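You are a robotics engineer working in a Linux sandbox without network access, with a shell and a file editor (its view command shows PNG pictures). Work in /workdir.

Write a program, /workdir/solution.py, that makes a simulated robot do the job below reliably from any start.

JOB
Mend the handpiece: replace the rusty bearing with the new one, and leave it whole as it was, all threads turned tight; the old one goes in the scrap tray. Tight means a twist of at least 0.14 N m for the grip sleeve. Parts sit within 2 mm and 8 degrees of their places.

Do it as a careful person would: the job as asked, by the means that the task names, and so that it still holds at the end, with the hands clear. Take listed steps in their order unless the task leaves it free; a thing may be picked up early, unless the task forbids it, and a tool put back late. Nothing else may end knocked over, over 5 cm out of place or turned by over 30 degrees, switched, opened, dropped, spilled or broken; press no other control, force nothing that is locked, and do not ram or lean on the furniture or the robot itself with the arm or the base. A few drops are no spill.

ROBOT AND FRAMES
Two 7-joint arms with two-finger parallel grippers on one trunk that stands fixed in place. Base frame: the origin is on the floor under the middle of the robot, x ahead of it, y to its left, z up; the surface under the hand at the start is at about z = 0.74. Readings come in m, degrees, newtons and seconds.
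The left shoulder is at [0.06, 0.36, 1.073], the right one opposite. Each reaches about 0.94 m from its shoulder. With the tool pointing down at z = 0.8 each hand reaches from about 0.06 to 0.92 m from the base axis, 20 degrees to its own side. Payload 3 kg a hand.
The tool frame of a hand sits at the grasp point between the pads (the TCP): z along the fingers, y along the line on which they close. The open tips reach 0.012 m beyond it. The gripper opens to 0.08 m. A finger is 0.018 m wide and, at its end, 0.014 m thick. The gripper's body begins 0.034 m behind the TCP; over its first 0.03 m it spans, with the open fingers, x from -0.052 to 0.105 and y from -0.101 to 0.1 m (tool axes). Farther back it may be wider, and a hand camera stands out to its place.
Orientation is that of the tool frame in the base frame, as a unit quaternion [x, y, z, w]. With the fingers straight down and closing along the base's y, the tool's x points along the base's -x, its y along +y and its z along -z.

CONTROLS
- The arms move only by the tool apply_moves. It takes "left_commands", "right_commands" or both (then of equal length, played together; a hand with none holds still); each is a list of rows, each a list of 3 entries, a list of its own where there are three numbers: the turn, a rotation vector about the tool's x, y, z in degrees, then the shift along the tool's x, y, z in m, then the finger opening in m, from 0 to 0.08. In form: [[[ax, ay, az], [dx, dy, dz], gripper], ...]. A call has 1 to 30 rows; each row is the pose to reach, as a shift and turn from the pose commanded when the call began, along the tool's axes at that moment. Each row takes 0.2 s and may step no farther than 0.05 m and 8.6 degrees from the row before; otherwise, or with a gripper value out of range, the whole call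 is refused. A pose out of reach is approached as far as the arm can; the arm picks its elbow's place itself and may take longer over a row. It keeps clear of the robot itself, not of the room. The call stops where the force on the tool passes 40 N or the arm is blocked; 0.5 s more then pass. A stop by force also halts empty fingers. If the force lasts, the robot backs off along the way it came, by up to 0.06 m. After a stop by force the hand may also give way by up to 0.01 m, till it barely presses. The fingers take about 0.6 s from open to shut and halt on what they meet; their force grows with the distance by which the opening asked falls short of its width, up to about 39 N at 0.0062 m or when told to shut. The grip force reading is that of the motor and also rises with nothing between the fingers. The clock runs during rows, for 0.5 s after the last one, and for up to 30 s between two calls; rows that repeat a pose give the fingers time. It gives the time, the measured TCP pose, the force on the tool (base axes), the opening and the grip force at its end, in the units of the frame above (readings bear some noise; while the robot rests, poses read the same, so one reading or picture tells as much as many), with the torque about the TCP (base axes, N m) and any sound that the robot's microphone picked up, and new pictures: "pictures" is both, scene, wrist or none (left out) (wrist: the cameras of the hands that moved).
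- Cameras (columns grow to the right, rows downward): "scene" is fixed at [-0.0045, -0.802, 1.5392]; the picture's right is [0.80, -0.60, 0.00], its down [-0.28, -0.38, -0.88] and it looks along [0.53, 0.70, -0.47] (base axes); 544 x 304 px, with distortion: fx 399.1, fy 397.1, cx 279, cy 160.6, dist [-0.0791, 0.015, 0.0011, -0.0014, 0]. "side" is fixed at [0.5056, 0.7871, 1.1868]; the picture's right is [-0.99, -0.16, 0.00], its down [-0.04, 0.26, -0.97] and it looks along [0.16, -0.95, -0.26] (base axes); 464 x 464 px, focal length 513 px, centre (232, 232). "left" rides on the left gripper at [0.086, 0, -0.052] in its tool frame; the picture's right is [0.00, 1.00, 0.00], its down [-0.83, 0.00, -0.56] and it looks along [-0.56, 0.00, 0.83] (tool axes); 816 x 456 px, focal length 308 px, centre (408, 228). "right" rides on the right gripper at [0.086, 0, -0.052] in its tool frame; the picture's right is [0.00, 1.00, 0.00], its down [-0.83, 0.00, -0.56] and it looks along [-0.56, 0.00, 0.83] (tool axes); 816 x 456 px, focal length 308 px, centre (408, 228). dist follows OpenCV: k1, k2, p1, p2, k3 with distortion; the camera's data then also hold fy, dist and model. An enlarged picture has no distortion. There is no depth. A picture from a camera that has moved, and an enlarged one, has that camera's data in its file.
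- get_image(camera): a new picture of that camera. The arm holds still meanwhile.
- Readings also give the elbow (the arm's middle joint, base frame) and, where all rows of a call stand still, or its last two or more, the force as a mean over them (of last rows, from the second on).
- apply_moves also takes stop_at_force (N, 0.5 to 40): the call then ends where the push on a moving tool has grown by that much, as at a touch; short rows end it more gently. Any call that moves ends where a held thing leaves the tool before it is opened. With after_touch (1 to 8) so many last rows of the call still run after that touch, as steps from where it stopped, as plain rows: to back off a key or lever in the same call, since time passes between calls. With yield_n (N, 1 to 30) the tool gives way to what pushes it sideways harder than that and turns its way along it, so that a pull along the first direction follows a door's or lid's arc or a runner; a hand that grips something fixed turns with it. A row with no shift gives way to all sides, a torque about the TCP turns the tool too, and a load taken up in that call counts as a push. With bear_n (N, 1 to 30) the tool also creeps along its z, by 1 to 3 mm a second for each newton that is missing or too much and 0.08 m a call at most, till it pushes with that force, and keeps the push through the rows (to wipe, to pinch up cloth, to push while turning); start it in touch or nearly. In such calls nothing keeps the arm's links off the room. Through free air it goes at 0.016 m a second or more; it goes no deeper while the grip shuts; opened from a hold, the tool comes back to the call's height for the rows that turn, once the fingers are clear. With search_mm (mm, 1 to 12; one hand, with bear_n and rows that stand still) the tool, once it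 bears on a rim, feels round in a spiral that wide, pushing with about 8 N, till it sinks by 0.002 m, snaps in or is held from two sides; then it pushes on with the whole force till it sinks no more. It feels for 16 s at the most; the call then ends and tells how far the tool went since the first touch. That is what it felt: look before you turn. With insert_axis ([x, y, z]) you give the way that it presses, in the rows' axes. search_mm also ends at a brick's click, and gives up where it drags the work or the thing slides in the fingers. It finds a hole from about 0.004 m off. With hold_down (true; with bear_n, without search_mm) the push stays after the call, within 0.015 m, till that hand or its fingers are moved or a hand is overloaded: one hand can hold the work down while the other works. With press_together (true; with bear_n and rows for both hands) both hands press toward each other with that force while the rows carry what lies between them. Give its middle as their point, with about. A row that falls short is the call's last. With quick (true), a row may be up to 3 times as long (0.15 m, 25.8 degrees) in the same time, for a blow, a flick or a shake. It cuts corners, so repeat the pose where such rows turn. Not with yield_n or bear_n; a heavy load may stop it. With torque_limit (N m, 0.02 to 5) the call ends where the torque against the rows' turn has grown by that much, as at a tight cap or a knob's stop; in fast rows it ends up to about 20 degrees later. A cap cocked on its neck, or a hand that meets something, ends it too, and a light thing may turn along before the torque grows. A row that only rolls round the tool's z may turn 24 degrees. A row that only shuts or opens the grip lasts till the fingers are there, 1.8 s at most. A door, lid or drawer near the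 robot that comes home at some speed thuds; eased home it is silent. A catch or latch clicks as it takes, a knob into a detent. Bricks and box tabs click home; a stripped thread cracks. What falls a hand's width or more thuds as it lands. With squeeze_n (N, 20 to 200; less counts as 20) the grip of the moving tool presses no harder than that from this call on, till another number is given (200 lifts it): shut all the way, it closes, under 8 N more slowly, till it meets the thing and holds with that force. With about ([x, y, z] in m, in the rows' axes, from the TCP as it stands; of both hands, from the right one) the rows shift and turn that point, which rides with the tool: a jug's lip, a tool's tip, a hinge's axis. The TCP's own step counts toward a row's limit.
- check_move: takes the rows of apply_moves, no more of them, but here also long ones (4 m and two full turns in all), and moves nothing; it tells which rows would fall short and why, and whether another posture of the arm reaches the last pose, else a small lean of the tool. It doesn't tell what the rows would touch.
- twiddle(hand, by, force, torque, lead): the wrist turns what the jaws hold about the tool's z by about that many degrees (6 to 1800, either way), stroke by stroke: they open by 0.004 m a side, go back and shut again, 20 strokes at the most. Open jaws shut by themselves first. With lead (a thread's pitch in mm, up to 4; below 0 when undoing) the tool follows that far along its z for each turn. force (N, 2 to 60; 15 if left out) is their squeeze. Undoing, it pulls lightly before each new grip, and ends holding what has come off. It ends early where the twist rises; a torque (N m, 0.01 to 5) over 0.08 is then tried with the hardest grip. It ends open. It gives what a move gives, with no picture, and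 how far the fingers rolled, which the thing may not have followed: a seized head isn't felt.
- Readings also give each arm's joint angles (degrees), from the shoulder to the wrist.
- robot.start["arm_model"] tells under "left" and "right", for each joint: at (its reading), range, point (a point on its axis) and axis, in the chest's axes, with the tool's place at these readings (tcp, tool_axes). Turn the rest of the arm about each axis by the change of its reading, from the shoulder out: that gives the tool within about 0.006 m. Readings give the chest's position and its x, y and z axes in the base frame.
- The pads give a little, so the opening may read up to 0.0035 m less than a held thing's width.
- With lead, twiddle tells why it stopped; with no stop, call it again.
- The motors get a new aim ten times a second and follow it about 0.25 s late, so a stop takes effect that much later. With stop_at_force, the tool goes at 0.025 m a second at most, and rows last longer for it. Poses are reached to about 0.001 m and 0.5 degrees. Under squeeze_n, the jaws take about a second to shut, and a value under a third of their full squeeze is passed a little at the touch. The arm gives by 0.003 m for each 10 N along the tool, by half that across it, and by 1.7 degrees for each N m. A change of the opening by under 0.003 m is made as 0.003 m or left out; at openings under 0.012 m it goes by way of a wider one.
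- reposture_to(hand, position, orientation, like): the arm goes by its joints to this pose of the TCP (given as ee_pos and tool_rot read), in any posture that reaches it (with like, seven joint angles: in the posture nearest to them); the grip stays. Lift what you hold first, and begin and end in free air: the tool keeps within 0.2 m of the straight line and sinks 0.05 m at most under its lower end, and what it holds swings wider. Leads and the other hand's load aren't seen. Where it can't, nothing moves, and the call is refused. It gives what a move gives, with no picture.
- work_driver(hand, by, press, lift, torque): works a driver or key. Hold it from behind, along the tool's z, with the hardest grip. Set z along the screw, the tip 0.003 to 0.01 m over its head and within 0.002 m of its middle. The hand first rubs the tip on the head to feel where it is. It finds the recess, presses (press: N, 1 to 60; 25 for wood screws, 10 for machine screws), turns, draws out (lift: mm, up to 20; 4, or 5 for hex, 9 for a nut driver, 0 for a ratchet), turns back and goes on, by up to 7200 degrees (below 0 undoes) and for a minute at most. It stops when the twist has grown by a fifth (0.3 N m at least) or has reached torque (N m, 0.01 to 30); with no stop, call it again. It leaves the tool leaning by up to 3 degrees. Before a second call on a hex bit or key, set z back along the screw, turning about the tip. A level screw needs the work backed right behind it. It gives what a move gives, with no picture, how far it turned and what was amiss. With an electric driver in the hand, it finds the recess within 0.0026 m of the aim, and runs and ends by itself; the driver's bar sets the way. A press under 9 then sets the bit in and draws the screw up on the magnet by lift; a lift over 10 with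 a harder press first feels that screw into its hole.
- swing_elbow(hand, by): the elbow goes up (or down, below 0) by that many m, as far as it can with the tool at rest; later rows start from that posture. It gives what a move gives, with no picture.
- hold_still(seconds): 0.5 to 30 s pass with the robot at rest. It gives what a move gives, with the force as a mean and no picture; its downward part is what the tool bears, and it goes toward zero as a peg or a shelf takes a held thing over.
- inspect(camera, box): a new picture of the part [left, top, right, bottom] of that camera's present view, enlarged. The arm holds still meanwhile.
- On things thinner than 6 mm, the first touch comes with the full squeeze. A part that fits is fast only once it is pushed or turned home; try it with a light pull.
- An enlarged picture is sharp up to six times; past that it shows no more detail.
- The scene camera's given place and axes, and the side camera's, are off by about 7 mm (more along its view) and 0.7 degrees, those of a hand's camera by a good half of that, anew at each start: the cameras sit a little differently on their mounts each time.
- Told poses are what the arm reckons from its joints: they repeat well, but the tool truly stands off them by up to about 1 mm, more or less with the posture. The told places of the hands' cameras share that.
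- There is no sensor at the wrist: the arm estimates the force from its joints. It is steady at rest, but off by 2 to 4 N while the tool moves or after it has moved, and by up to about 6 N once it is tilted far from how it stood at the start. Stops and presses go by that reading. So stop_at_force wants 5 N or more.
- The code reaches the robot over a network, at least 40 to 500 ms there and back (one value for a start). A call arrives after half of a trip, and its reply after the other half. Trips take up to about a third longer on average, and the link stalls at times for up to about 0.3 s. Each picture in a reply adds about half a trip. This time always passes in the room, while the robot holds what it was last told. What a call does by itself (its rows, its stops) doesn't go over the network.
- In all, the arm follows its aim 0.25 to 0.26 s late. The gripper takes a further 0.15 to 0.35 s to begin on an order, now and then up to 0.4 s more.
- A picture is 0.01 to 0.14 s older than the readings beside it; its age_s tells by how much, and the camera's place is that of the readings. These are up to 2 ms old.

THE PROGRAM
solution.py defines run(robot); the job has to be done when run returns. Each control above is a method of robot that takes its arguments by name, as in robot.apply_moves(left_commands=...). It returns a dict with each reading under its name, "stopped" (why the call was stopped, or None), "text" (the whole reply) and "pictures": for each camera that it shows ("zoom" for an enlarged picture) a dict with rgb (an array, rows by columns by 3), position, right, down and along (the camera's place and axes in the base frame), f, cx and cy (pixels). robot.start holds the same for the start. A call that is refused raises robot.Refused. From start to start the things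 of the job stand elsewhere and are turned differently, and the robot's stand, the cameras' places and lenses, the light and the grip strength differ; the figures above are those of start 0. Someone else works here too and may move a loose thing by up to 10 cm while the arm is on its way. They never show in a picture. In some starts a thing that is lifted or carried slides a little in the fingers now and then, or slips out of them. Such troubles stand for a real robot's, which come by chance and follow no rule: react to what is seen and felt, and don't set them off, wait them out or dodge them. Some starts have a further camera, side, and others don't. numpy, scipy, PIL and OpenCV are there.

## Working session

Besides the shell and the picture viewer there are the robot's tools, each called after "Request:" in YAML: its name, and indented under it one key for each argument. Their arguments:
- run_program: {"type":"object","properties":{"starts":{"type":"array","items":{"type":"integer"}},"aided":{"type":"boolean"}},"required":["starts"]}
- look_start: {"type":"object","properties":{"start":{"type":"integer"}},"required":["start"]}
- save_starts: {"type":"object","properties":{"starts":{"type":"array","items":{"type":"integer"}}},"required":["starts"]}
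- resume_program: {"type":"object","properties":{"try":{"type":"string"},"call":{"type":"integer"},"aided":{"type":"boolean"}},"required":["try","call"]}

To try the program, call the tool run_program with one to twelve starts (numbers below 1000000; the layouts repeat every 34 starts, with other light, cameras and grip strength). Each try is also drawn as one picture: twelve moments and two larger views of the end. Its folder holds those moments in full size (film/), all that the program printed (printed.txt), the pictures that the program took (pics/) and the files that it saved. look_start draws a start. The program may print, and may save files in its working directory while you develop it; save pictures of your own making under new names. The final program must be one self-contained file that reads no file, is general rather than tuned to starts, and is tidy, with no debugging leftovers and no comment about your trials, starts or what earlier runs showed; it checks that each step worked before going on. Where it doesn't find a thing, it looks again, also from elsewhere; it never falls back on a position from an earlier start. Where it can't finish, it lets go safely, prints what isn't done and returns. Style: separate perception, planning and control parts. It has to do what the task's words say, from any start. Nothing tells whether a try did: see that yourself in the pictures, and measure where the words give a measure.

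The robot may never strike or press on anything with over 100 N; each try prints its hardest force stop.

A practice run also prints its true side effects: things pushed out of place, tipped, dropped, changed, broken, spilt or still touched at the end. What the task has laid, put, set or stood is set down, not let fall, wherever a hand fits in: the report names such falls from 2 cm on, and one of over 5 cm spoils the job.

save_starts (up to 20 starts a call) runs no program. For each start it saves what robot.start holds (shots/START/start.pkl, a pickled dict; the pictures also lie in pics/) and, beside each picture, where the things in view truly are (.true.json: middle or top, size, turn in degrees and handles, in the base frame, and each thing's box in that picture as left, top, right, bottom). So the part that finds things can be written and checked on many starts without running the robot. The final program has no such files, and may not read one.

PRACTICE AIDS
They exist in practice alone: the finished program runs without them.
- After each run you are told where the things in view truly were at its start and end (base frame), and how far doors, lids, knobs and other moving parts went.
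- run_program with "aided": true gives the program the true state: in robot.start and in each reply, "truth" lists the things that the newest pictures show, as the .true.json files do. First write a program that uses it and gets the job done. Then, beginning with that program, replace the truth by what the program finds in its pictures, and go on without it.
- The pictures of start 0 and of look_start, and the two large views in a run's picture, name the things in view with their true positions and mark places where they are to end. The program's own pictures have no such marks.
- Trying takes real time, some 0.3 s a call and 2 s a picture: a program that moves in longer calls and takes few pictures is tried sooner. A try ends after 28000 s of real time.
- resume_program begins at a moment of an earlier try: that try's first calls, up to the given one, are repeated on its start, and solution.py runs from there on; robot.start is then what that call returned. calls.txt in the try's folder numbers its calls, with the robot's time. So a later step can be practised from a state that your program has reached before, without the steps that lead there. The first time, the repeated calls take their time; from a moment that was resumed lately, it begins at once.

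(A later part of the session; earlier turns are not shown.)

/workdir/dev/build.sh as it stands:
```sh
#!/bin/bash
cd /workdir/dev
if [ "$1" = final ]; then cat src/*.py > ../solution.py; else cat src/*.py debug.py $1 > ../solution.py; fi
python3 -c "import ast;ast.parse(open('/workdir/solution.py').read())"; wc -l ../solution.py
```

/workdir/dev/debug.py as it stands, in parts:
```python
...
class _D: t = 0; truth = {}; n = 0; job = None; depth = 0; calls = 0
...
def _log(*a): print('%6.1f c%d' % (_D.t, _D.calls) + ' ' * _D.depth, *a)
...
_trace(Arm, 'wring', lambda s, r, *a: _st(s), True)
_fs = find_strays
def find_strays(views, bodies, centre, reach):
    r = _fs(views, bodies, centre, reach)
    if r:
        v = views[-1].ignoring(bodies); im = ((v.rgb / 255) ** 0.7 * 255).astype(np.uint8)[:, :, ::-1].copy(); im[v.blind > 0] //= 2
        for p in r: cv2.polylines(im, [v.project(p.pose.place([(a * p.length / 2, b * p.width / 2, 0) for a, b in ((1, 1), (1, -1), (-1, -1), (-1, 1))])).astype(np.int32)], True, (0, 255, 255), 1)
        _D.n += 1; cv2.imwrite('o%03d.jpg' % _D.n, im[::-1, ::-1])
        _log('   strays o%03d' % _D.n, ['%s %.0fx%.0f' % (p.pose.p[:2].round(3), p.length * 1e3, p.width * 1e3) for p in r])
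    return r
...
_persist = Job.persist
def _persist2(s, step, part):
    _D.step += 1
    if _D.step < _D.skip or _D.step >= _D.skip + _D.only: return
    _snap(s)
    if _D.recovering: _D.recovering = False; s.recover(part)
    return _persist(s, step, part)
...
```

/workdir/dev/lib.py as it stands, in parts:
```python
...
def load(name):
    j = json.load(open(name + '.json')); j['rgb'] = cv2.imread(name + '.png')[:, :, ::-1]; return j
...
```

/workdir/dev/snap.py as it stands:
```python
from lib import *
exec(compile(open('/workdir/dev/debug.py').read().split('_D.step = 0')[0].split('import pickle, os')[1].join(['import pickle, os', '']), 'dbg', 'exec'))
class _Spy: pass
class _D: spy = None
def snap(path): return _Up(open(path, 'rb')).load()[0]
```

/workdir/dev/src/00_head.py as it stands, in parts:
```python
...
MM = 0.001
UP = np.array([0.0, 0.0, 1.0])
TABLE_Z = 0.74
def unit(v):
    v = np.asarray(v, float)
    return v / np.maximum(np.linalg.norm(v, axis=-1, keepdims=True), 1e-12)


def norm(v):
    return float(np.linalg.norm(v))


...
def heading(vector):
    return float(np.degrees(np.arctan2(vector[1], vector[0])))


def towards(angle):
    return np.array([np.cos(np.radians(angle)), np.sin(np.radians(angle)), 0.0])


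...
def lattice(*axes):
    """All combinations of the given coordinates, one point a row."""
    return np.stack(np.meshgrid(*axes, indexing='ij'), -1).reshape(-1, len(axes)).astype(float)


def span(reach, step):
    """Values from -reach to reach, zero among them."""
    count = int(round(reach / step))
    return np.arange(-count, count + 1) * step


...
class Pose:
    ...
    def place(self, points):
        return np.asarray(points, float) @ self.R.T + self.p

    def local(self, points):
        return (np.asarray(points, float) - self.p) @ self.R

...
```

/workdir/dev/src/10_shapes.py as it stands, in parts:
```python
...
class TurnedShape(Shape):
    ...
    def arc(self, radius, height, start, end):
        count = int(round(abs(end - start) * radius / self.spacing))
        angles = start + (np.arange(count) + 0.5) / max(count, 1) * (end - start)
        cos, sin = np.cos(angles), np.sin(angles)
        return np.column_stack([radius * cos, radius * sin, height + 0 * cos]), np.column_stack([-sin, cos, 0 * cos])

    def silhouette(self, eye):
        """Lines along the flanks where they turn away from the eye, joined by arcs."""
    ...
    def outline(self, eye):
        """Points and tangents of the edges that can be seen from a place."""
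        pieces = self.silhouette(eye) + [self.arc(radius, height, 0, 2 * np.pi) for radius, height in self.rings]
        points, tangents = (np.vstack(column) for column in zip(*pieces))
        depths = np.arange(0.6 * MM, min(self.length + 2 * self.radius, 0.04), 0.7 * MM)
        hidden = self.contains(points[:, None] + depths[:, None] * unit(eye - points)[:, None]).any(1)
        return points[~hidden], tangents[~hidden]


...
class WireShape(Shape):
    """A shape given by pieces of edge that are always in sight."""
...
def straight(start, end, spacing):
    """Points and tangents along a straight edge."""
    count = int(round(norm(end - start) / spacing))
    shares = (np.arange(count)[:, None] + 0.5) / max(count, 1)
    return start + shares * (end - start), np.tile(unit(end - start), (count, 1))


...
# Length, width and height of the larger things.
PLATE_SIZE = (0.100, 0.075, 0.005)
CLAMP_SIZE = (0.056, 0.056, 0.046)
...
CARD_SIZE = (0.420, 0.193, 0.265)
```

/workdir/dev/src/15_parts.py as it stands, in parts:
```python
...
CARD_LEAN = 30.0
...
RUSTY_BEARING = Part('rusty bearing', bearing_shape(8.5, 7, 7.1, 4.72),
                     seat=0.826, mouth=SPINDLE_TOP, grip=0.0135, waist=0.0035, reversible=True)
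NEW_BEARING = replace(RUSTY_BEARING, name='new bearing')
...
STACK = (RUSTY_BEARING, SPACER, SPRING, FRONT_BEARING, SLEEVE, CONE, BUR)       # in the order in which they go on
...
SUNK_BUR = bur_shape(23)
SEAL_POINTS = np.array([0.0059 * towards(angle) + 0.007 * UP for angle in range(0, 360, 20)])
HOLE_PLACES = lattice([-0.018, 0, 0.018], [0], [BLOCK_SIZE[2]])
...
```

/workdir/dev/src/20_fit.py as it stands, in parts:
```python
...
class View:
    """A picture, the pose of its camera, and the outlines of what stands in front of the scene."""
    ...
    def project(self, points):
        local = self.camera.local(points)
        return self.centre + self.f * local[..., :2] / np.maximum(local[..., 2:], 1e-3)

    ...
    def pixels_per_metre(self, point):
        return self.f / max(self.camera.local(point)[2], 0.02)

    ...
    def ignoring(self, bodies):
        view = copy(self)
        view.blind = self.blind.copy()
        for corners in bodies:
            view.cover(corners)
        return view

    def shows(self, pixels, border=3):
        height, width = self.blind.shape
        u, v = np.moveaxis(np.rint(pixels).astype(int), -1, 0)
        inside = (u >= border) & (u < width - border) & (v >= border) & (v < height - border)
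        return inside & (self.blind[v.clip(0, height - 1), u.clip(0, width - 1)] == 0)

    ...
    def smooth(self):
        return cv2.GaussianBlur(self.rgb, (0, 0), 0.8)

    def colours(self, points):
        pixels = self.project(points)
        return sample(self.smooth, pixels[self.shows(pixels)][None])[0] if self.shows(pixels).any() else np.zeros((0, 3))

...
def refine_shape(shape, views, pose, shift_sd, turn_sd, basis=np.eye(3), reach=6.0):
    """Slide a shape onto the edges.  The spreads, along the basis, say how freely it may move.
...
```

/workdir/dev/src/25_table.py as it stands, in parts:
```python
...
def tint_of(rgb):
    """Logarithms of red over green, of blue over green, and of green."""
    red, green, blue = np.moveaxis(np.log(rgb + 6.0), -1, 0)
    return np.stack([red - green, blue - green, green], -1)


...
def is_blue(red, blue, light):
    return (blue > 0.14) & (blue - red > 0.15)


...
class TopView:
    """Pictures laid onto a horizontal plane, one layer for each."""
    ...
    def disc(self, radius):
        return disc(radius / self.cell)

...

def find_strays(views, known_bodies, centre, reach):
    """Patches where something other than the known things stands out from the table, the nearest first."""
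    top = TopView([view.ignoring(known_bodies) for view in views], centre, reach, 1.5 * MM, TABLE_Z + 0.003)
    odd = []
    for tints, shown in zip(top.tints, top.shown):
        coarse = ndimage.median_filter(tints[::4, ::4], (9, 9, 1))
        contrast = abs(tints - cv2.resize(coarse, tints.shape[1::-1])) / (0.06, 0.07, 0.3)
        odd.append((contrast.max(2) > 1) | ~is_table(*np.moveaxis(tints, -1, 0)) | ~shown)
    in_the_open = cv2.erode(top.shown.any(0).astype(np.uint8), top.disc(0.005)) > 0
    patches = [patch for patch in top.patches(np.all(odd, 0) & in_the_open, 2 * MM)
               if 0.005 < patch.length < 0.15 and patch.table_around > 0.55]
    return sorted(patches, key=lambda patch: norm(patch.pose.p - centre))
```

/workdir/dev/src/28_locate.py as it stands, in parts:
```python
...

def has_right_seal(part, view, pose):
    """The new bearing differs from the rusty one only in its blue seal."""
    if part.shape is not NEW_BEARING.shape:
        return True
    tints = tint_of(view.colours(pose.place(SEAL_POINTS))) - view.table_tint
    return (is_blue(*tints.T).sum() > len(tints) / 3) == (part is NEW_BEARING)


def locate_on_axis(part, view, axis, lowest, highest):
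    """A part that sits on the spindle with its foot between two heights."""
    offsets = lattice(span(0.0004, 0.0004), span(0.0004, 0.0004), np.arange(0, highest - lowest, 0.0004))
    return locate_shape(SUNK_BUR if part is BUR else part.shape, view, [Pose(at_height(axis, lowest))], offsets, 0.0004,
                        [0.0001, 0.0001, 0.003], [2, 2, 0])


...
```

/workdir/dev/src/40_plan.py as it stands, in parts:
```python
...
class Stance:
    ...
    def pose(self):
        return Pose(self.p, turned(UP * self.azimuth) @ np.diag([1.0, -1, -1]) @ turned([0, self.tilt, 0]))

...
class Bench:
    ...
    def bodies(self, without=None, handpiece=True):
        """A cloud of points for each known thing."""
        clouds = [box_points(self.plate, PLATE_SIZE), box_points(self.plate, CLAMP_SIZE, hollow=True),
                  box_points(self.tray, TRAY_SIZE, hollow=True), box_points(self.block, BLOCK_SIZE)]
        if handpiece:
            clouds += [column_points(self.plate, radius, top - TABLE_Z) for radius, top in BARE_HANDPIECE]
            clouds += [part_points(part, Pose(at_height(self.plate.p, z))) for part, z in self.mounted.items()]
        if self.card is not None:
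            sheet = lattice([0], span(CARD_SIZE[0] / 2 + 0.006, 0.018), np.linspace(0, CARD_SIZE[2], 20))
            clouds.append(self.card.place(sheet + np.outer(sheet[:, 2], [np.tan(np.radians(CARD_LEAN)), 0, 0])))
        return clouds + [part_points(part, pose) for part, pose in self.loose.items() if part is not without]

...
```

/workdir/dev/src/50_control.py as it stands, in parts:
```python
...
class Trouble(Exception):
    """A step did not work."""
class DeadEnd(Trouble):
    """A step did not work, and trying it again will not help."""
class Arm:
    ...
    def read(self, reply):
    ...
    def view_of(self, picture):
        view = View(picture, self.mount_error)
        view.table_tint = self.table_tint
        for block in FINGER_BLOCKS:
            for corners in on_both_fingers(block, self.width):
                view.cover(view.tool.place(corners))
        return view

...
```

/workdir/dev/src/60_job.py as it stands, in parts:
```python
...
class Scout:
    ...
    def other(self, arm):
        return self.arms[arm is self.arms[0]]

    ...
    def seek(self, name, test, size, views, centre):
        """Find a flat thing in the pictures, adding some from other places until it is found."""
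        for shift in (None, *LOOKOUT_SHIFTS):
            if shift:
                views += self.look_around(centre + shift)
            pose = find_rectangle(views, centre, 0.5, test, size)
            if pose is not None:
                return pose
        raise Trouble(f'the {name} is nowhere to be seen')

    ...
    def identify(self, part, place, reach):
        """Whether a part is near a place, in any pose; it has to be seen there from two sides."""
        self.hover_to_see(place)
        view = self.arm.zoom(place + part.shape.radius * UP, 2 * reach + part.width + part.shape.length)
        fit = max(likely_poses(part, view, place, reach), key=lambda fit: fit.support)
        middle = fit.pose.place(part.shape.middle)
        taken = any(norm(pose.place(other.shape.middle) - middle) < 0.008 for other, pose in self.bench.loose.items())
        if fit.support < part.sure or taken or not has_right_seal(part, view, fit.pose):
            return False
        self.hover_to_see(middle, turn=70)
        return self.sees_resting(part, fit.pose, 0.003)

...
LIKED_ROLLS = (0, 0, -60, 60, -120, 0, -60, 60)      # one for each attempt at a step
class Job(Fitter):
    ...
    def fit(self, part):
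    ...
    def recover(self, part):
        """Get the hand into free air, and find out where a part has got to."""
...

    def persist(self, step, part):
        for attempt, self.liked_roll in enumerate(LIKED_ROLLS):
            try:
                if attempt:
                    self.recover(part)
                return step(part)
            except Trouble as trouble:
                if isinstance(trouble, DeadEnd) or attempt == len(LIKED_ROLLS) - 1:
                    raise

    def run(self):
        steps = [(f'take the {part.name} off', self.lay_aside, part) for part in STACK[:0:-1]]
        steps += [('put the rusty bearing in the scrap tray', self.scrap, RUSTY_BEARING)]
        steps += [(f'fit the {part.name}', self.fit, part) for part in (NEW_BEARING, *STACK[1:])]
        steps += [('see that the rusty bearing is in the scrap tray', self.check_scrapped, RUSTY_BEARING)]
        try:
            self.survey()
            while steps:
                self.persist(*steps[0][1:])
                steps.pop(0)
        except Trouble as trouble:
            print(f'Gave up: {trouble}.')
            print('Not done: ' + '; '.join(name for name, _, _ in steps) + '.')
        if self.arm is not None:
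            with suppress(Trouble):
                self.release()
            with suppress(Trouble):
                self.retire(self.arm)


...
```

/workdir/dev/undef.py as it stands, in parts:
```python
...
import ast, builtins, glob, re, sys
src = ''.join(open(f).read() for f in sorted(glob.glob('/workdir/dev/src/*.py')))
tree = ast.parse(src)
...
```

View /workdir/v/b.jpg

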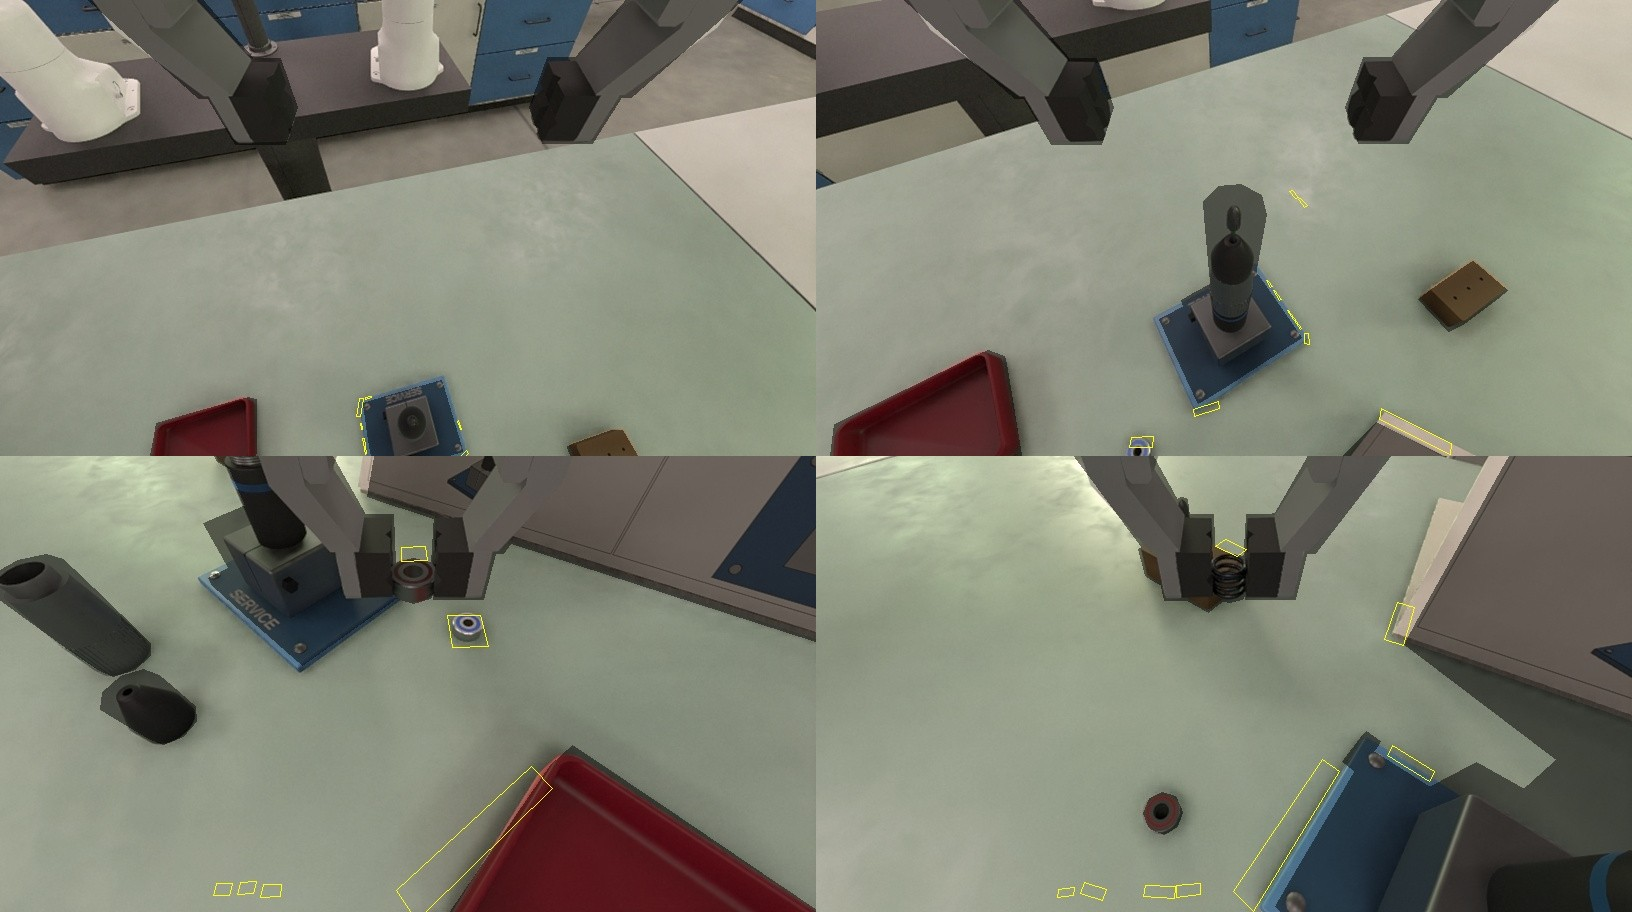

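View /workdir/v/a.jpg

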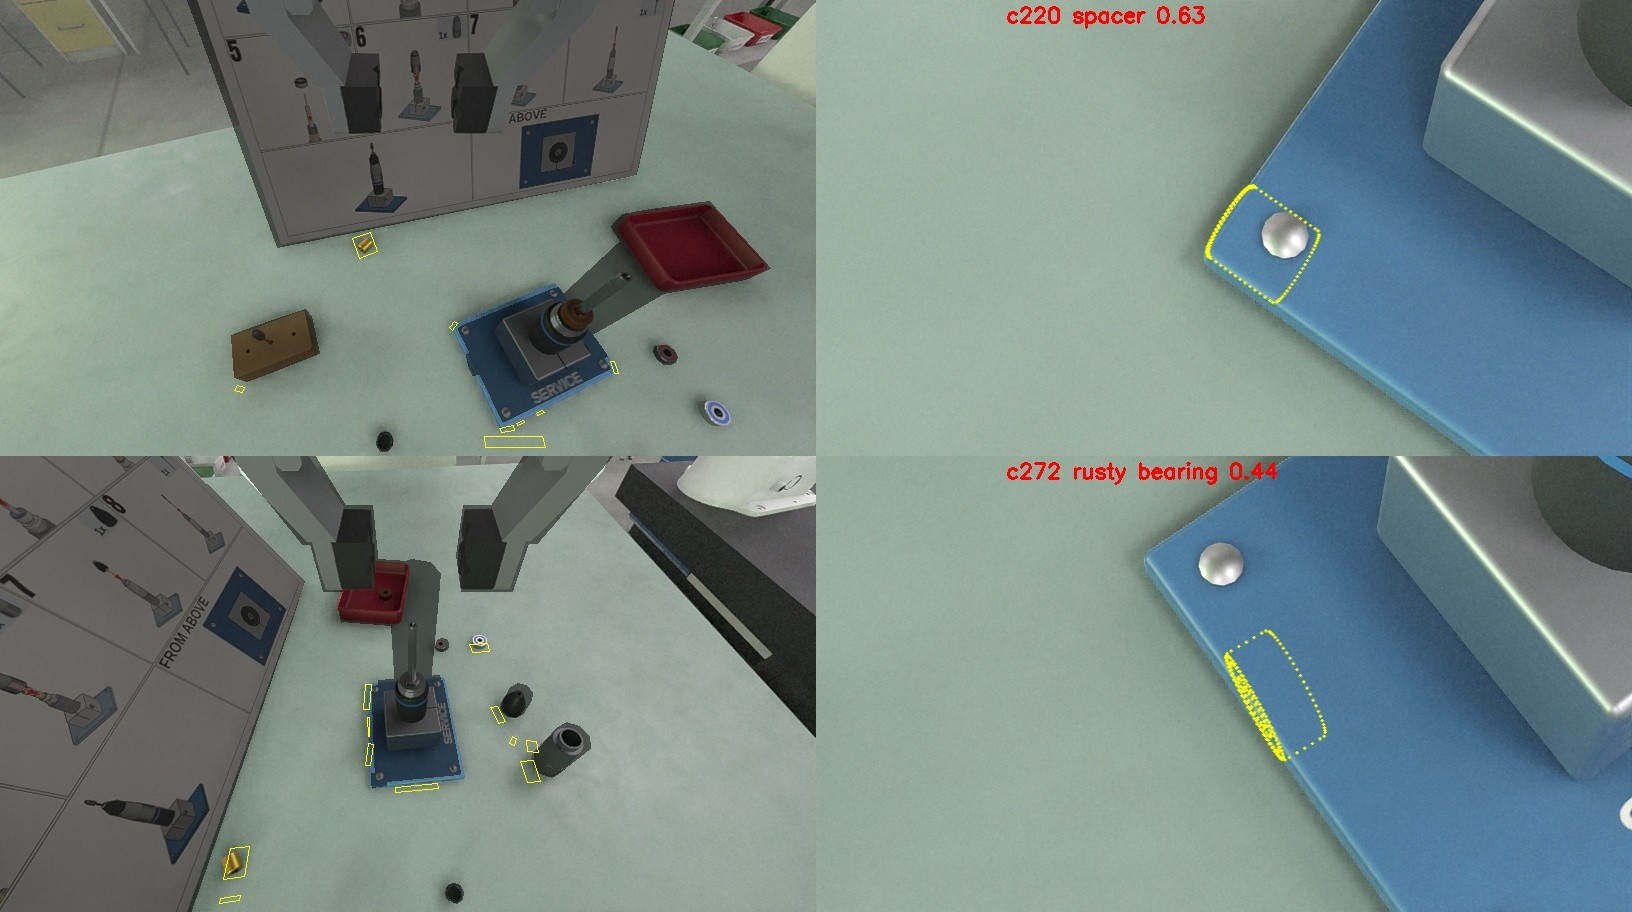

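```bash
cd /workdir/dev; cat > t6.py <<'EOF'
from snap import *
j = snap('/workdir/runs/033_start0/s0208.pkl'); b = j.bench
fs = sorted(glob.glob('/workdir/runs/033_start0/pics/*_left.json')); print(len(fs))
V = [View(load(f[:-5]), j.worker.mount_error) for f in fs]
V = [v for v in V if v.shows(v.project(b.plate.p)) and norm(v.camera.p-b.plate.p)<.35][:14]; print(len(V), heading(b.plate.R[:,0]))
r=[]
for L in np.arange(.1,.116,.002):
  for W in np.arange(.074,.09,.002):
    for h in (.004,.006,.008):
      c=np.array([[-L/2,-W/2,h],[L/2,-W/2,h],[L/2,W/2,h],[-L/2,W/2,h]])
      f=refine_shape(WireShape([straight(c[i],c[(i+1)%4],.004) for i in range(4)]),V,b.plate,[.001,.001,0],[0,0,1],reach=3); r.append((round(f.support,2),round(L,3),round(W,3),h,f.pose.p))
for x in sorted(r,key=lambda x:-x[0])[:5]: print(x)
EOF
python3 t6.py
```

```text
24
14 89.99999999999999
(0.66, np.float64(0.11), np.float64(0.084), 0.004, array([0.691, 0.07 , 0.74 ]))
(0.63, np.float64(0.108), np.float64(0.084), 0.004, array([0.691, 0.071, 0.74 ]))
(0.6, np.float64(0.11), np.float64(0.088), 0.004, array([0.689, 0.07 , 0.74 ]))
(0.58, np.float64(0.108), np.float64(0.088), 0.004, array([0.689, 0.071, 0.74 ]))
(0.58, np.float64(0.112), np.float64(0.084), 0.004, array([0.69, 0.07, 0.74]))
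```

```bash
cd /workdir/dev; cat > sub.py <<'EOF'
def sub(f, a, b, n=1):
    p='/workdir/dev/'+(f if f.startswith(('debug','lib')) else 'src/'+f); s=open(p).read(); assert s.count(a)>=1, (f,a); assert n==0 or s.count(a)==n, (f,a,s.count(a)); open(p,'w').write(s.replace(a,b))
def cut(f, a, b, new):
    p='/workdir/dev/'+(f if f.startswith(('debug','lib')) else 'src/'+f); s=open(p).read(); assert s.count(a)==1,(f,a,s.count(a)); i=s.index(a); j=s.index(b,i+1) if b else len(s); open(p,'w').write(s[:i]+new+s[j:])
EOF
python3 - <<'EOF'
from sub import *
sub('15_parts.py','PLATE_SIZE = (0.100, 0.075, 0.005)','PLATE_SIZE = (0.110, 0.085, 0.005)')
cut('25_table.py','def find_strays(',None,'''def find_strays(views, known_bodies, centre, reach):
    """Patches of sharp edges on the table that belong to none of the known things, the nearest first."""
    top = TopView([view.ignoring(known_bodies) for view in views], centre, reach, 1.5 * MM, TABLE_Z + 0.003)
    in_the_open = np.array([cv2.erode(shown.astype(np.uint8), top.disc(0.004)) > 0 for shown in top.shown])
    near_edge = []
    for tints, shown in zip(top.tints, in_the_open):
        edges = (cv2.morphologyEx(tints, cv2.MORPH_GRADIENT, top.disc(top.cell)) > (0.15, 0.2, 0.35)).any(2)
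        near_edge.append(cv2.dilate((edges & shown).astype(np.uint8), top.disc(0.003)) > 0)
    odd = (near_edge | ~in_the_open).all(0) & in_the_open.any(0) & ~top.table
    patches = [patch for patch in top.patches(odd, 3 * MM)
               if patch.width > 0.004 and 0.008 < patch.length < 0.15 and patch.table_around > 0.6]
    return sorted(patches, key=lambda patch: norm(patch.pose.p - centre))
''')
sub('10_shapes.py','''        pieces = self.silhouette(eye) + [self.arc(radius, height, 0, 2 * np.pi) for radius, height in self.rings]
''','''        pieces = self.silhouette(eye) + [self.arc(radius, height, 0, 2 * np.pi) for radius, height in self.rings
                                         if abs(unit(eye - height * UP)[2]) > 0.25]
''')
sub('28_locate.py','def has_right_seal(','''def stands_out(shape, view, pose):
    """The share of a shape's area whose colour is not found round it."""
    body = np.zeros_like(view.blind)
    circles = [view.project(pose.place([radius * towards(angle) + height * UP for angle in range(0, 360, 20)]))
               for radius, height in shape.outside]
    for pair in zip(circles, circles[1:]):
        cv2.fillConvexPoly(body, cv2.convexHull(np.vstack(pair).astype(np.int32)), 1)
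    gap = cv2.distanceTransform(1 - body, cv2.DIST_L2, 3) / view.pixels_per_metre(pose.p)
    own, around = (view.smooth[area & (view.blind == 0)] for area in (body > 0, (gap > 0.0015) & (gap < 0.005)))
    if min(len(own), len(around)) < 20:
        return 0.0
    own, around = (tint_of(colours[::1 + len(colours) // 500]) / (0.06, 0.06, 0.2) for colours in (own, around))
    return float(np.mean((cdist(own, around, 'chebyshev') < 1).mean(1) < 0.04))


def has_right_seal(''')
sub('60_job.py','''        if fit.support < part.sure or taken or not has_right_seal(part, view, fit.pose):
''','''        if taken or fit.support < part.sure or not resembles(part, view, fit.pose):
''')
cut('28_locate.py','def has_right_seal(','def locate_on_axis','''def resembles(part, view, pose):
    """Whether the colours at a pose suit a part.  The new bearing differs from the rusty one in its blue seal."""
    if stands_out(part.shape, view, pose) < 0.4:
        return False
    if part.shape is not NEW_BEARING.shape:
        return True
    face = part.shape.length * UP * (pose.local(view.camera.p)[2] > 0)
    tints = tint_of(view.colours(pose.place(SEAL_POINTS + face))) - view.table_tint
    return (is_blue(*tints.T).sum() > len(tints) / 3) == (part is NEW_BEARING)


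''')
sub('15_parts.py','0.0059 * towards(angle) + 0.007 * UP for','0.0059 * towards(angle) for')
sub('40_plan.py','''            sheet = lattice([0], span(CARD_SIZE[0] / 2 + 0.006, 0.018), np.linspace(0, CARD_SIZE[2], 20))
            clouds.append(self.card.place(sheet + np.outer(sheet[:, 2], [np.tan(np.radians(CARD_LEAN)), 0, 0])))
''','''            across = span(CARD_SIZE[0] / 2 + 0.006, 0.018)
            sheet = lattice([0], across, np.linspace(0, CARD_SIZE[2], 20))
            sheet += np.outer(sheet[:, 2], [np.tan(np.radians(CARD_LEAN)), 0, 0])
            clouds.append(self.card.place(np.vstack([sheet, lattice([CARD_SIZE[1]], across, [0])])))
''')
sub('60_job.py',"        raise Trouble(f'the {name} is nowhere to be seen')","        raise DeadEnd(f'the {name} is nowhere to be seen')")
cut('60_job.py','    def persist(','        except Trouble as trouble:\n            print','''    def persist(self, step, *part):
        for attempt, self.liked_roll in enumerate(LIKED_ROLLS):
            try:
                if attempt and part:
                    self.recover(*part)
                return step(*part)
            except Trouble as trouble:
                if isinstance(trouble, DeadEnd) or attempt == len(LIKED_ROLLS) - 1:
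                    raise

    def run(self):
        steps = [('find the things on the table', self.survey)]
        steps += [(f'take the {part.name} off', self.lay_aside, part) for part in STACK[:0:-1]]
        steps += [('put the rusty bearing in the scrap tray', self.scrap, RUSTY_BEARING)]
        steps += [(f'fit the {part.name}', self.fit, part) for part in (NEW_BEARING, *STACK[1:])]
        steps += [('see that the rusty bearing is in the scrap tray', self.check_scrapped, RUSTY_BEARING)]
        try:
            while steps:
                self.persist(*steps[0][1:])
                steps.pop(0)
''')
sub('60_job.py',"name for name, _, _ in steps","name for name, *_ in steps")
sub('debug.py','''def _persist2(s, step, part):
    _D.step += 1
''','''def _persist2(s, step, part=None):
    if part is None: return _persist(s, step)
    _D.step += 1
''')
sub('debug.py','''_fs = find_strays
''','''_so = stands_out
def stands_out(*a):
    r = _so(*a); _log('   stands_out %.2f' % r); return r
_fs = find_strays
''')
EOF
cat > t6.py <<'EOF'
from snap import *
import re,sys
ims=[]
for run in sys.argv[1:]:
    d='/workdir/runs/'+run; calls=open(d+'/calls.txt').read()
    S=sorted(glob.glob(d+'/s*.pkl'))
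    for f in sorted(glob.glob(d+'/pics/*_left.json')+glob.glob(d+'/pics/*_right.json'))[2:]:
        print(f); break
print(calls[:1500])
EOF
python3 t6.py 033_start0; ls ../runs/033_start0/pics | head -30 | tr '\n' ' '
```

```text
/workdir/runs/033_start0/pics/006_left.json
1 4.3 s apply_moves
2 5.6 s apply_moves
3 8.3 s apply_moves
4 9.6 s apply_moves
5 9.8 s get_image
6 13.4 s apply_moves
7 14.7 s apply_moves
8 14.9 s get_image
9 18.3 s apply_moves
10 19.6 s apply_moves
11 19.8 s get_image
12 23.4 s apply_moves
13 24.6 s apply_moves
14 24.8 s get_image
15 27.3 s apply_moves
16 28.6 s apply_moves
17 28.8 s inspect
18 32.2 s apply_moves
19 33.5 s apply_moves
20 33.7 s inspect
21 37.2 s apply_moves
22 38.5 s apply_moves
23 38.7 s inspect
24 39.3 s check_move
25 42.7 s apply_moves
26 44.0 s apply_moves
27 44.1 s inspect
28 47.7 s apply_moves
29 49.0 s apply_moves
30 49.2 s inspect
31 51.7 s apply_moves
32 53.0 s apply_moves
33 54.4 s apply_moves
34 54.6 s inspect
35 55.0 s check_move
36 55.2 s check_move
37 56.9 s apply_moves
38 58.8 s apply_moves
39 61.7 s apply_moves
40 62.8 s apply_moves
41 63.0 s inspect
42 65.7 s apply_moves
43 67.0 s apply_moves
44 67.2 s get_image
45 67.5 s check_move
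46 70.0 s apply_moves
47 70.2 s inspect
48 70.8 s inspect
49 72.7 s apply_moves
50 74.0 s apply_moves
51 75.3 s apply_moves
52 76.6 s apply_moves
53 77.9 s apply_moves
54 79.2 s apply_moves
55 80.5 s apply_moves
56 81.6 s apply_moves
57 82.7 s apply_moves
58 83.8 s apply_moves
59 85.0 s apply_moves
60 86.0 s apply_moves
61 87.1 s apply_moves
62 88.2 s apply_moves
63 89.3 s apply_moves
64 90.4 s apply_moves
65 91.5 s apply_moves
66 92.6 s apply_moves
67 93.5 s apply_moves
68 95.6 s apply_moves
69 97.1 s apply_moves
70 97.3 s inspect
71 99.6 s apply_moves
72 102
000_left.json 000_left.png 000_right.json 000_right.png 000_scene.json 000_scene.png 000_side.json 000_side.png 006_left.json 006_left.png 010_left.json 010_left.png 014_left.json 014_left.png 018_left.json 018_left.png 021_zoom.json 021_zoom.png 025_zoom.json 025_zoom.png 029_zoom.json 029_zoom.png 034_zoom.json 034_zoom.png 038_zoom.json 038_zoom.png 043_zoom.json 043_zoom.png 051_zoom.json 051_zoom.png Traceback (most recent call last):
  File "<stdin>", line 2, in <module>
  File "/workdir/dev/sub.py", line 2, in sub
    p='/workdir/dev/'+(f if f.startswith(('debug','lib')) else 'src/'+f); s=open(p).read(); assert s.count(a)>=1, (f,a); assert n==0 or s.count(a)==n, (f,a,s.count(a)); open(p,'w').write(s.replace(a,b))
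                                                                                                   ^^^^^^^^^^^^^
AssertionError: ('15_parts.py', 'PLATE_SIZE = (0.100, 0.075, 0.005)')
```

```bash
cd /workdir/dev; cat > sub.py <<'EOF'
import glob
def _file(a):
    fs=[p for p in sorted(glob.glob('/workdir/dev/src/*.py'))+['/workdir/dev/debug.py'] if a in open(p).read()]
    assert fs, ('missing', a)
    return fs[0]
def sub(a, b, n=1):
    p=_file(a); s=open(p).read(); assert n==0 or s.count(a)==n, (p,a,s.count(a)); open(p,'w').write(s.replace(a,b))
def cut(a, b, new):
    p=_file(a); s=open(p).read(); assert s.count(a)==1,(p,a,s.count(a)); i=s.index(a); j=s.index(b,i+1) if b else len(s); open(p,'w').write(s[:i]+new+s[j:])
EOF
python3 - <<'EOF'
from sub import *
sub('PLATE_SIZE = (0.100, 0.075, 0.005)','PLATE_SIZE = (0.110, 0.085, 0.005)')
cut('def find_strays(',None,'''def find_strays(views, known_bodies, centre, reach):
    """Patches of sharp edges on the table that belong to none of the known things, the nearest first."""
    top = TopView([view.ignoring(known_bodies) for view in views], centre, reach, 1.5 * MM, TABLE_Z + 0.003)
    in_the_open = np.array([cv2.erode(shown.astype(np.uint8), top.disc(0.004)) > 0 for shown in top.shown])
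    near_edge = []
    for tints, shown in zip(top.tints, in_the_open):
        edges = (cv2.morphologyEx(tints, cv2.MORPH_GRADIENT, top.disc(top.cell)) > (0.15, 0.2, 0.35)).any(2)
        near_edge.append(cv2.dilate((edges & shown).astype(np.uint8), top.disc(0.003)) > 0)
    odd = (near_edge | ~in_the_open).all(0) & in_the_open.any(0) & ~top.table
    patches = [patch for patch in top.patches(odd, 3 * MM)
               if patch.width > 0.004 and 0.008 < patch.length < 0.15 and patch.table_around > 0.6]
    return sorted(patches, key=lambda patch: norm(patch.pose.p - centre))
''')
sub('''        pieces = self.silhouette(eye) + [self.arc(radius, height, 0, 2 * np.pi) for radius, height in self.rings]
''','''        pieces = self.silhouette(eye) + [self.arc(radius, height, 0, 2 * np.pi) for radius, height in self.rings
                                         if abs(unit(eye - height * UP)[2]) > 0.25]
''')
sub('def has_right_seal(','''def stands_out(shape, view, pose):
    """The share of a shape's area whose colour is not found round it."""
    body = np.zeros_like(view.blind)
    circles = [view.project(pose.place([radius * towards(angle) + height * UP for angle in range(0, 360, 20)]))
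               for radius, height in shape.outside]
    for pair in zip(circles, circles[1:]):
        cv2.fillConvexPoly(body, cv2.convexHull(np.vstack(pair).astype(np.int32)), 1)
    gap = cv2.distanceTransform(1 - body, cv2.DIST_L2, 3) / view.pixels_per_metre(pose.p)
    own, around = (view.smooth[area & (view.blind == 0)] for area in (body > 0, (gap > 0.0015) & (gap < 0.005)))
    if min(len(own), len(around)) < 20:
        return 0.0
    own, around = (tint_of(colours[::1 + len(colours) // 500]) / (0.06, 0.06, 0.2) for colours in (own, around))
    return float(np.mean((cdist(own, around, 'chebyshev') < 1).mean(1) < 0.04))


def has_right_seal(''')
sub('''        if fit.support < part.sure or taken or not has_right_seal(part, view, fit.pose):
''','''        if taken or fit.support < part.sure or not resembles(part, view, fit.pose):
''')
cut('def has_right_seal(','def locate_on_axis','''def resembles(part, view, pose):
    """Whether the colours at a pose suit a part.  The new bearing differs from the rusty one in its blue seal."""
    if stands_out(part.shape, view, pose) < 0.4:
        return False
    if part.shape is not NEW_BEARING.shape:
        return True
    face = part.shape.length * UP * (pose.local(view.camera.p)[2] > 0)
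    tints = tint_of(view.colours(pose.place(SEAL_POINTS + face))) - view.table_tint
    return (is_blue(*tints.T).sum() > len(tints) / 3) == (part is NEW_BEARING)


''')
sub('0.0059 * towards(angle) + 0.007 * UP for','0.0059 * towards(angle) for')
sub('''            sheet = lattice([0], span(CARD_SIZE[0] / 2 + 0.006, 0.018), np.linspace(0, CARD_SIZE[2], 20))
            clouds.append(self.card.place(sheet + np.outer(sheet[:, 2], [np.tan(np.radians(CARD_LEAN)), 0, 0])))
''','''            across = span(CARD_SIZE[0] / 2 + 0.006, 0.018)
            sheet = lattice([0], across, np.linspace(0, CARD_SIZE[2], 20))
            sheet += np.outer(sheet[:, 2], [np.tan(np.radians(CARD_LEAN)), 0, 0])
            clouds.append(self.card.place(np.vstack([sheet, lattice([CARD_SIZE[1]], across, [0])])))
''')
sub("        raise Trouble(f'the {name} is nowhere to be seen')","        raise DeadEnd(f'the {name} is nowhere to be seen')")
cut('    def persist(','        except Trouble as trouble:\n            print','''    def persist(self, step, *part):
        for attempt, self.liked_roll in enumerate(LIKED_ROLLS):
            try:
                if attempt and part:
                    self.recover(*part)
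                return step(*part)
            except Trouble as trouble:
                if isinstance(trouble, DeadEnd) or attempt == len(LIKED_ROLLS) - 1:
                    raise

    def run(self):
        steps = [('find the things on the table', self.survey)]
        steps += [(f'take the {part.name} off', self.lay_aside, part) for part in STACK[:0:-1]]
        steps += [('put the rusty bearing in the scrap tray', self.scrap, RUSTY_BEARING)]
        steps += [(f'fit the {part.name}', self.fit, part) for part in (NEW_BEARING, *STACK[1:])]
        steps += [('see that the rusty bearing is in the scrap tray', self.check_scrapped, RUSTY_BEARING)]
        try:
            while steps:
                self.persist(*steps[0][1:])
                steps.pop(0)
''')
sub("name for name, _, _ in steps","name for name, *_ in steps")
sub('''def _persist2(s, step, part):
    _D.step += 1
''','''def _persist2(s, step, part=None):
    if part is None: return _persist(s, step)
    _D.step += 1
''')
sub('''_fs = find_strays
''','''_so = stands_out
def stands_out(*a):
    r = _so(*a); _log('   stands_out %.2f' % r); return r
_fs = find_strays
''')
EOF
cat > t6.py <<'EOF'
from snap import *
import sys,time
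# survey views + all later whole pictures, against the bench of the last snapshot
for run in sys.argv[1:]:
    d='/workdir/runs/'+run; S=sorted(glob.glob(d+'/s*.pkl')); j=snap(S[0]); b=j.bench; b.mounted=j.mounted; b.loose={}
    fs=sorted(glob.glob(d+'/pics/*_left.json')+glob.glob(d+'/pics/*_right.json'))[:6]
    V=[]
    for f in fs:
        arm=j.arms[f.endswith('right.json')]; arm.width=.08; V.append(arm.view_of(load(f[:-5])))
    sh=lambda r:['%s %.0fx%.0f %.2f' % (p.pose.p[:2].round(3), p.length * 1e3, p.width * 1e3,p.table_around) for p in r]
    t=time.time(); print(run,'all',sh(find_strays(V,b.bodies(),b.plate.p,.35)),'%.1f'%(time.time()-t))
    for v in V: print('    ',sh(find_strays([v],b.bodies(),b.plate.p,.35)))
EOF
python3 t6.py 033_start{0,1,16,22} | cut -c1-260
```

```text
033_start0 all ['[ 0.6   -0.032] 14x11 1.00'] 0.1
     ['[ 0.599 -0.034] 21x20 1.00']
     ['[ 0.596 -0.029] 20x18 1.00']
     []
     ['[ 0.597 -0.033] 20x19 1.00']
     ['[ 0.601 -0.032] 16x13 1.00']
     ['[ 0.599 -0.035] 22x21 1.00']
033_start1 all ['[ 0.571 -0.107] 16x14 1.00'] 0.1
     ['[ 0.57  -0.109] 20x18 1.00']
     ['[ 0.572 -0.105] 20x18 1.00']
     ['[ 0.571 -0.108] 18x18 1.00']
     ['[ 0.575 -0.106] 19x11 1.00']
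     ['[ 0.572 -0.107] 20x16 1.00']
     ['[ 0.572 -0.108] 20x18 1.00']
033_start16 all [] 0.1
     []
     ['[0.805 0.063] 22x18 1.00']
     ['[0.804 0.063] 20x20 1.00']
     ['[0.805 0.06 ] 21x20 1.00']
     ['[0.803 0.059] 20x18 1.00']
     []
033_start22 all ['[0.836 0.064] 12x8 1.00'] 0.1
     ['[0.837 0.063] 15x8 0.94', '[ 0.818 -0.096] 46x5 0.91']
     ['[0.838 0.064] 20x20 1.00']
     ['[0.836 0.067] 20x17 1.00']
     ['[0.836 0.066] 21x20 1.00']
     ['[0.834 0.066] 20x20 1.00']
     []
```

```bash
cd /workdir/dev; python3 - <<'EOF'
from sub import *
cut('def find_strays(views, known_bodies',None,'''def sharp_patches(view, centre, reach):
    """The small things with sharp edges that a picture shows on the bare table."""
    top = TopView([view], centre, reach, 1.5 * MM, TABLE_Z + 0.003)
    in_the_open = cv2.erode(top.shown[0].astype(np.uint8), top.disc(0.004)) > 0
    edges = (cv2.morphologyEx(top.tints[0], cv2.MORPH_GRADIENT, top.disc(top.cell)) > (0.15, 0.2, 0.35)).any(2)
    near_edges = cv2.dilate((edges & in_the_open).astype(np.uint8), top.disc(0.003)) > 0
    return [patch for patch in top.patches(near_edges & in_the_open & ~top.table, 3 * MM)
            if patch.width > 0.004 and 0.008 < patch.length < 0.15 and patch.table_around > 0.6]


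def find_strays(views, known_bodies, centre, reach):
    """Patches on the table that belong to none of the known things, the nearest first."""
    patches = [patch for view in views for patch in sharp_patches(view.ignoring(known_bodies), centre, reach)]
    strays = []
    for patch in sorted(patches, key=lambda patch: norm(patch.pose.p - centre)):
        if all(norm(patch.pose.p - other.pose.p) > 0.012 for other in strays):
            strays.append(patch)
    return strays
''')
EOF
python3 t6.py 033_start{0,1,16,22} | grep all | cut -c1-260; ./build.sh; python3 undef.py
```

```text
033_start0 all ['[ 0.601 -0.032] 16x13 1.00'] 0.2
033_start1 all ['[ 0.575 -0.106] 19x11 1.00'] 0.2
033_start16 all ['[0.803 0.059] 20x18 1.00'] 0.2
033_start22 all ['[0.836 0.067] 20x17 1.00', '[ 0.818 -0.096] 46x5 0.91'] 0.2
2142 ../solution.py
undefined []
unused []
unknown attrs []
long lines [540, 880, 1553]
```

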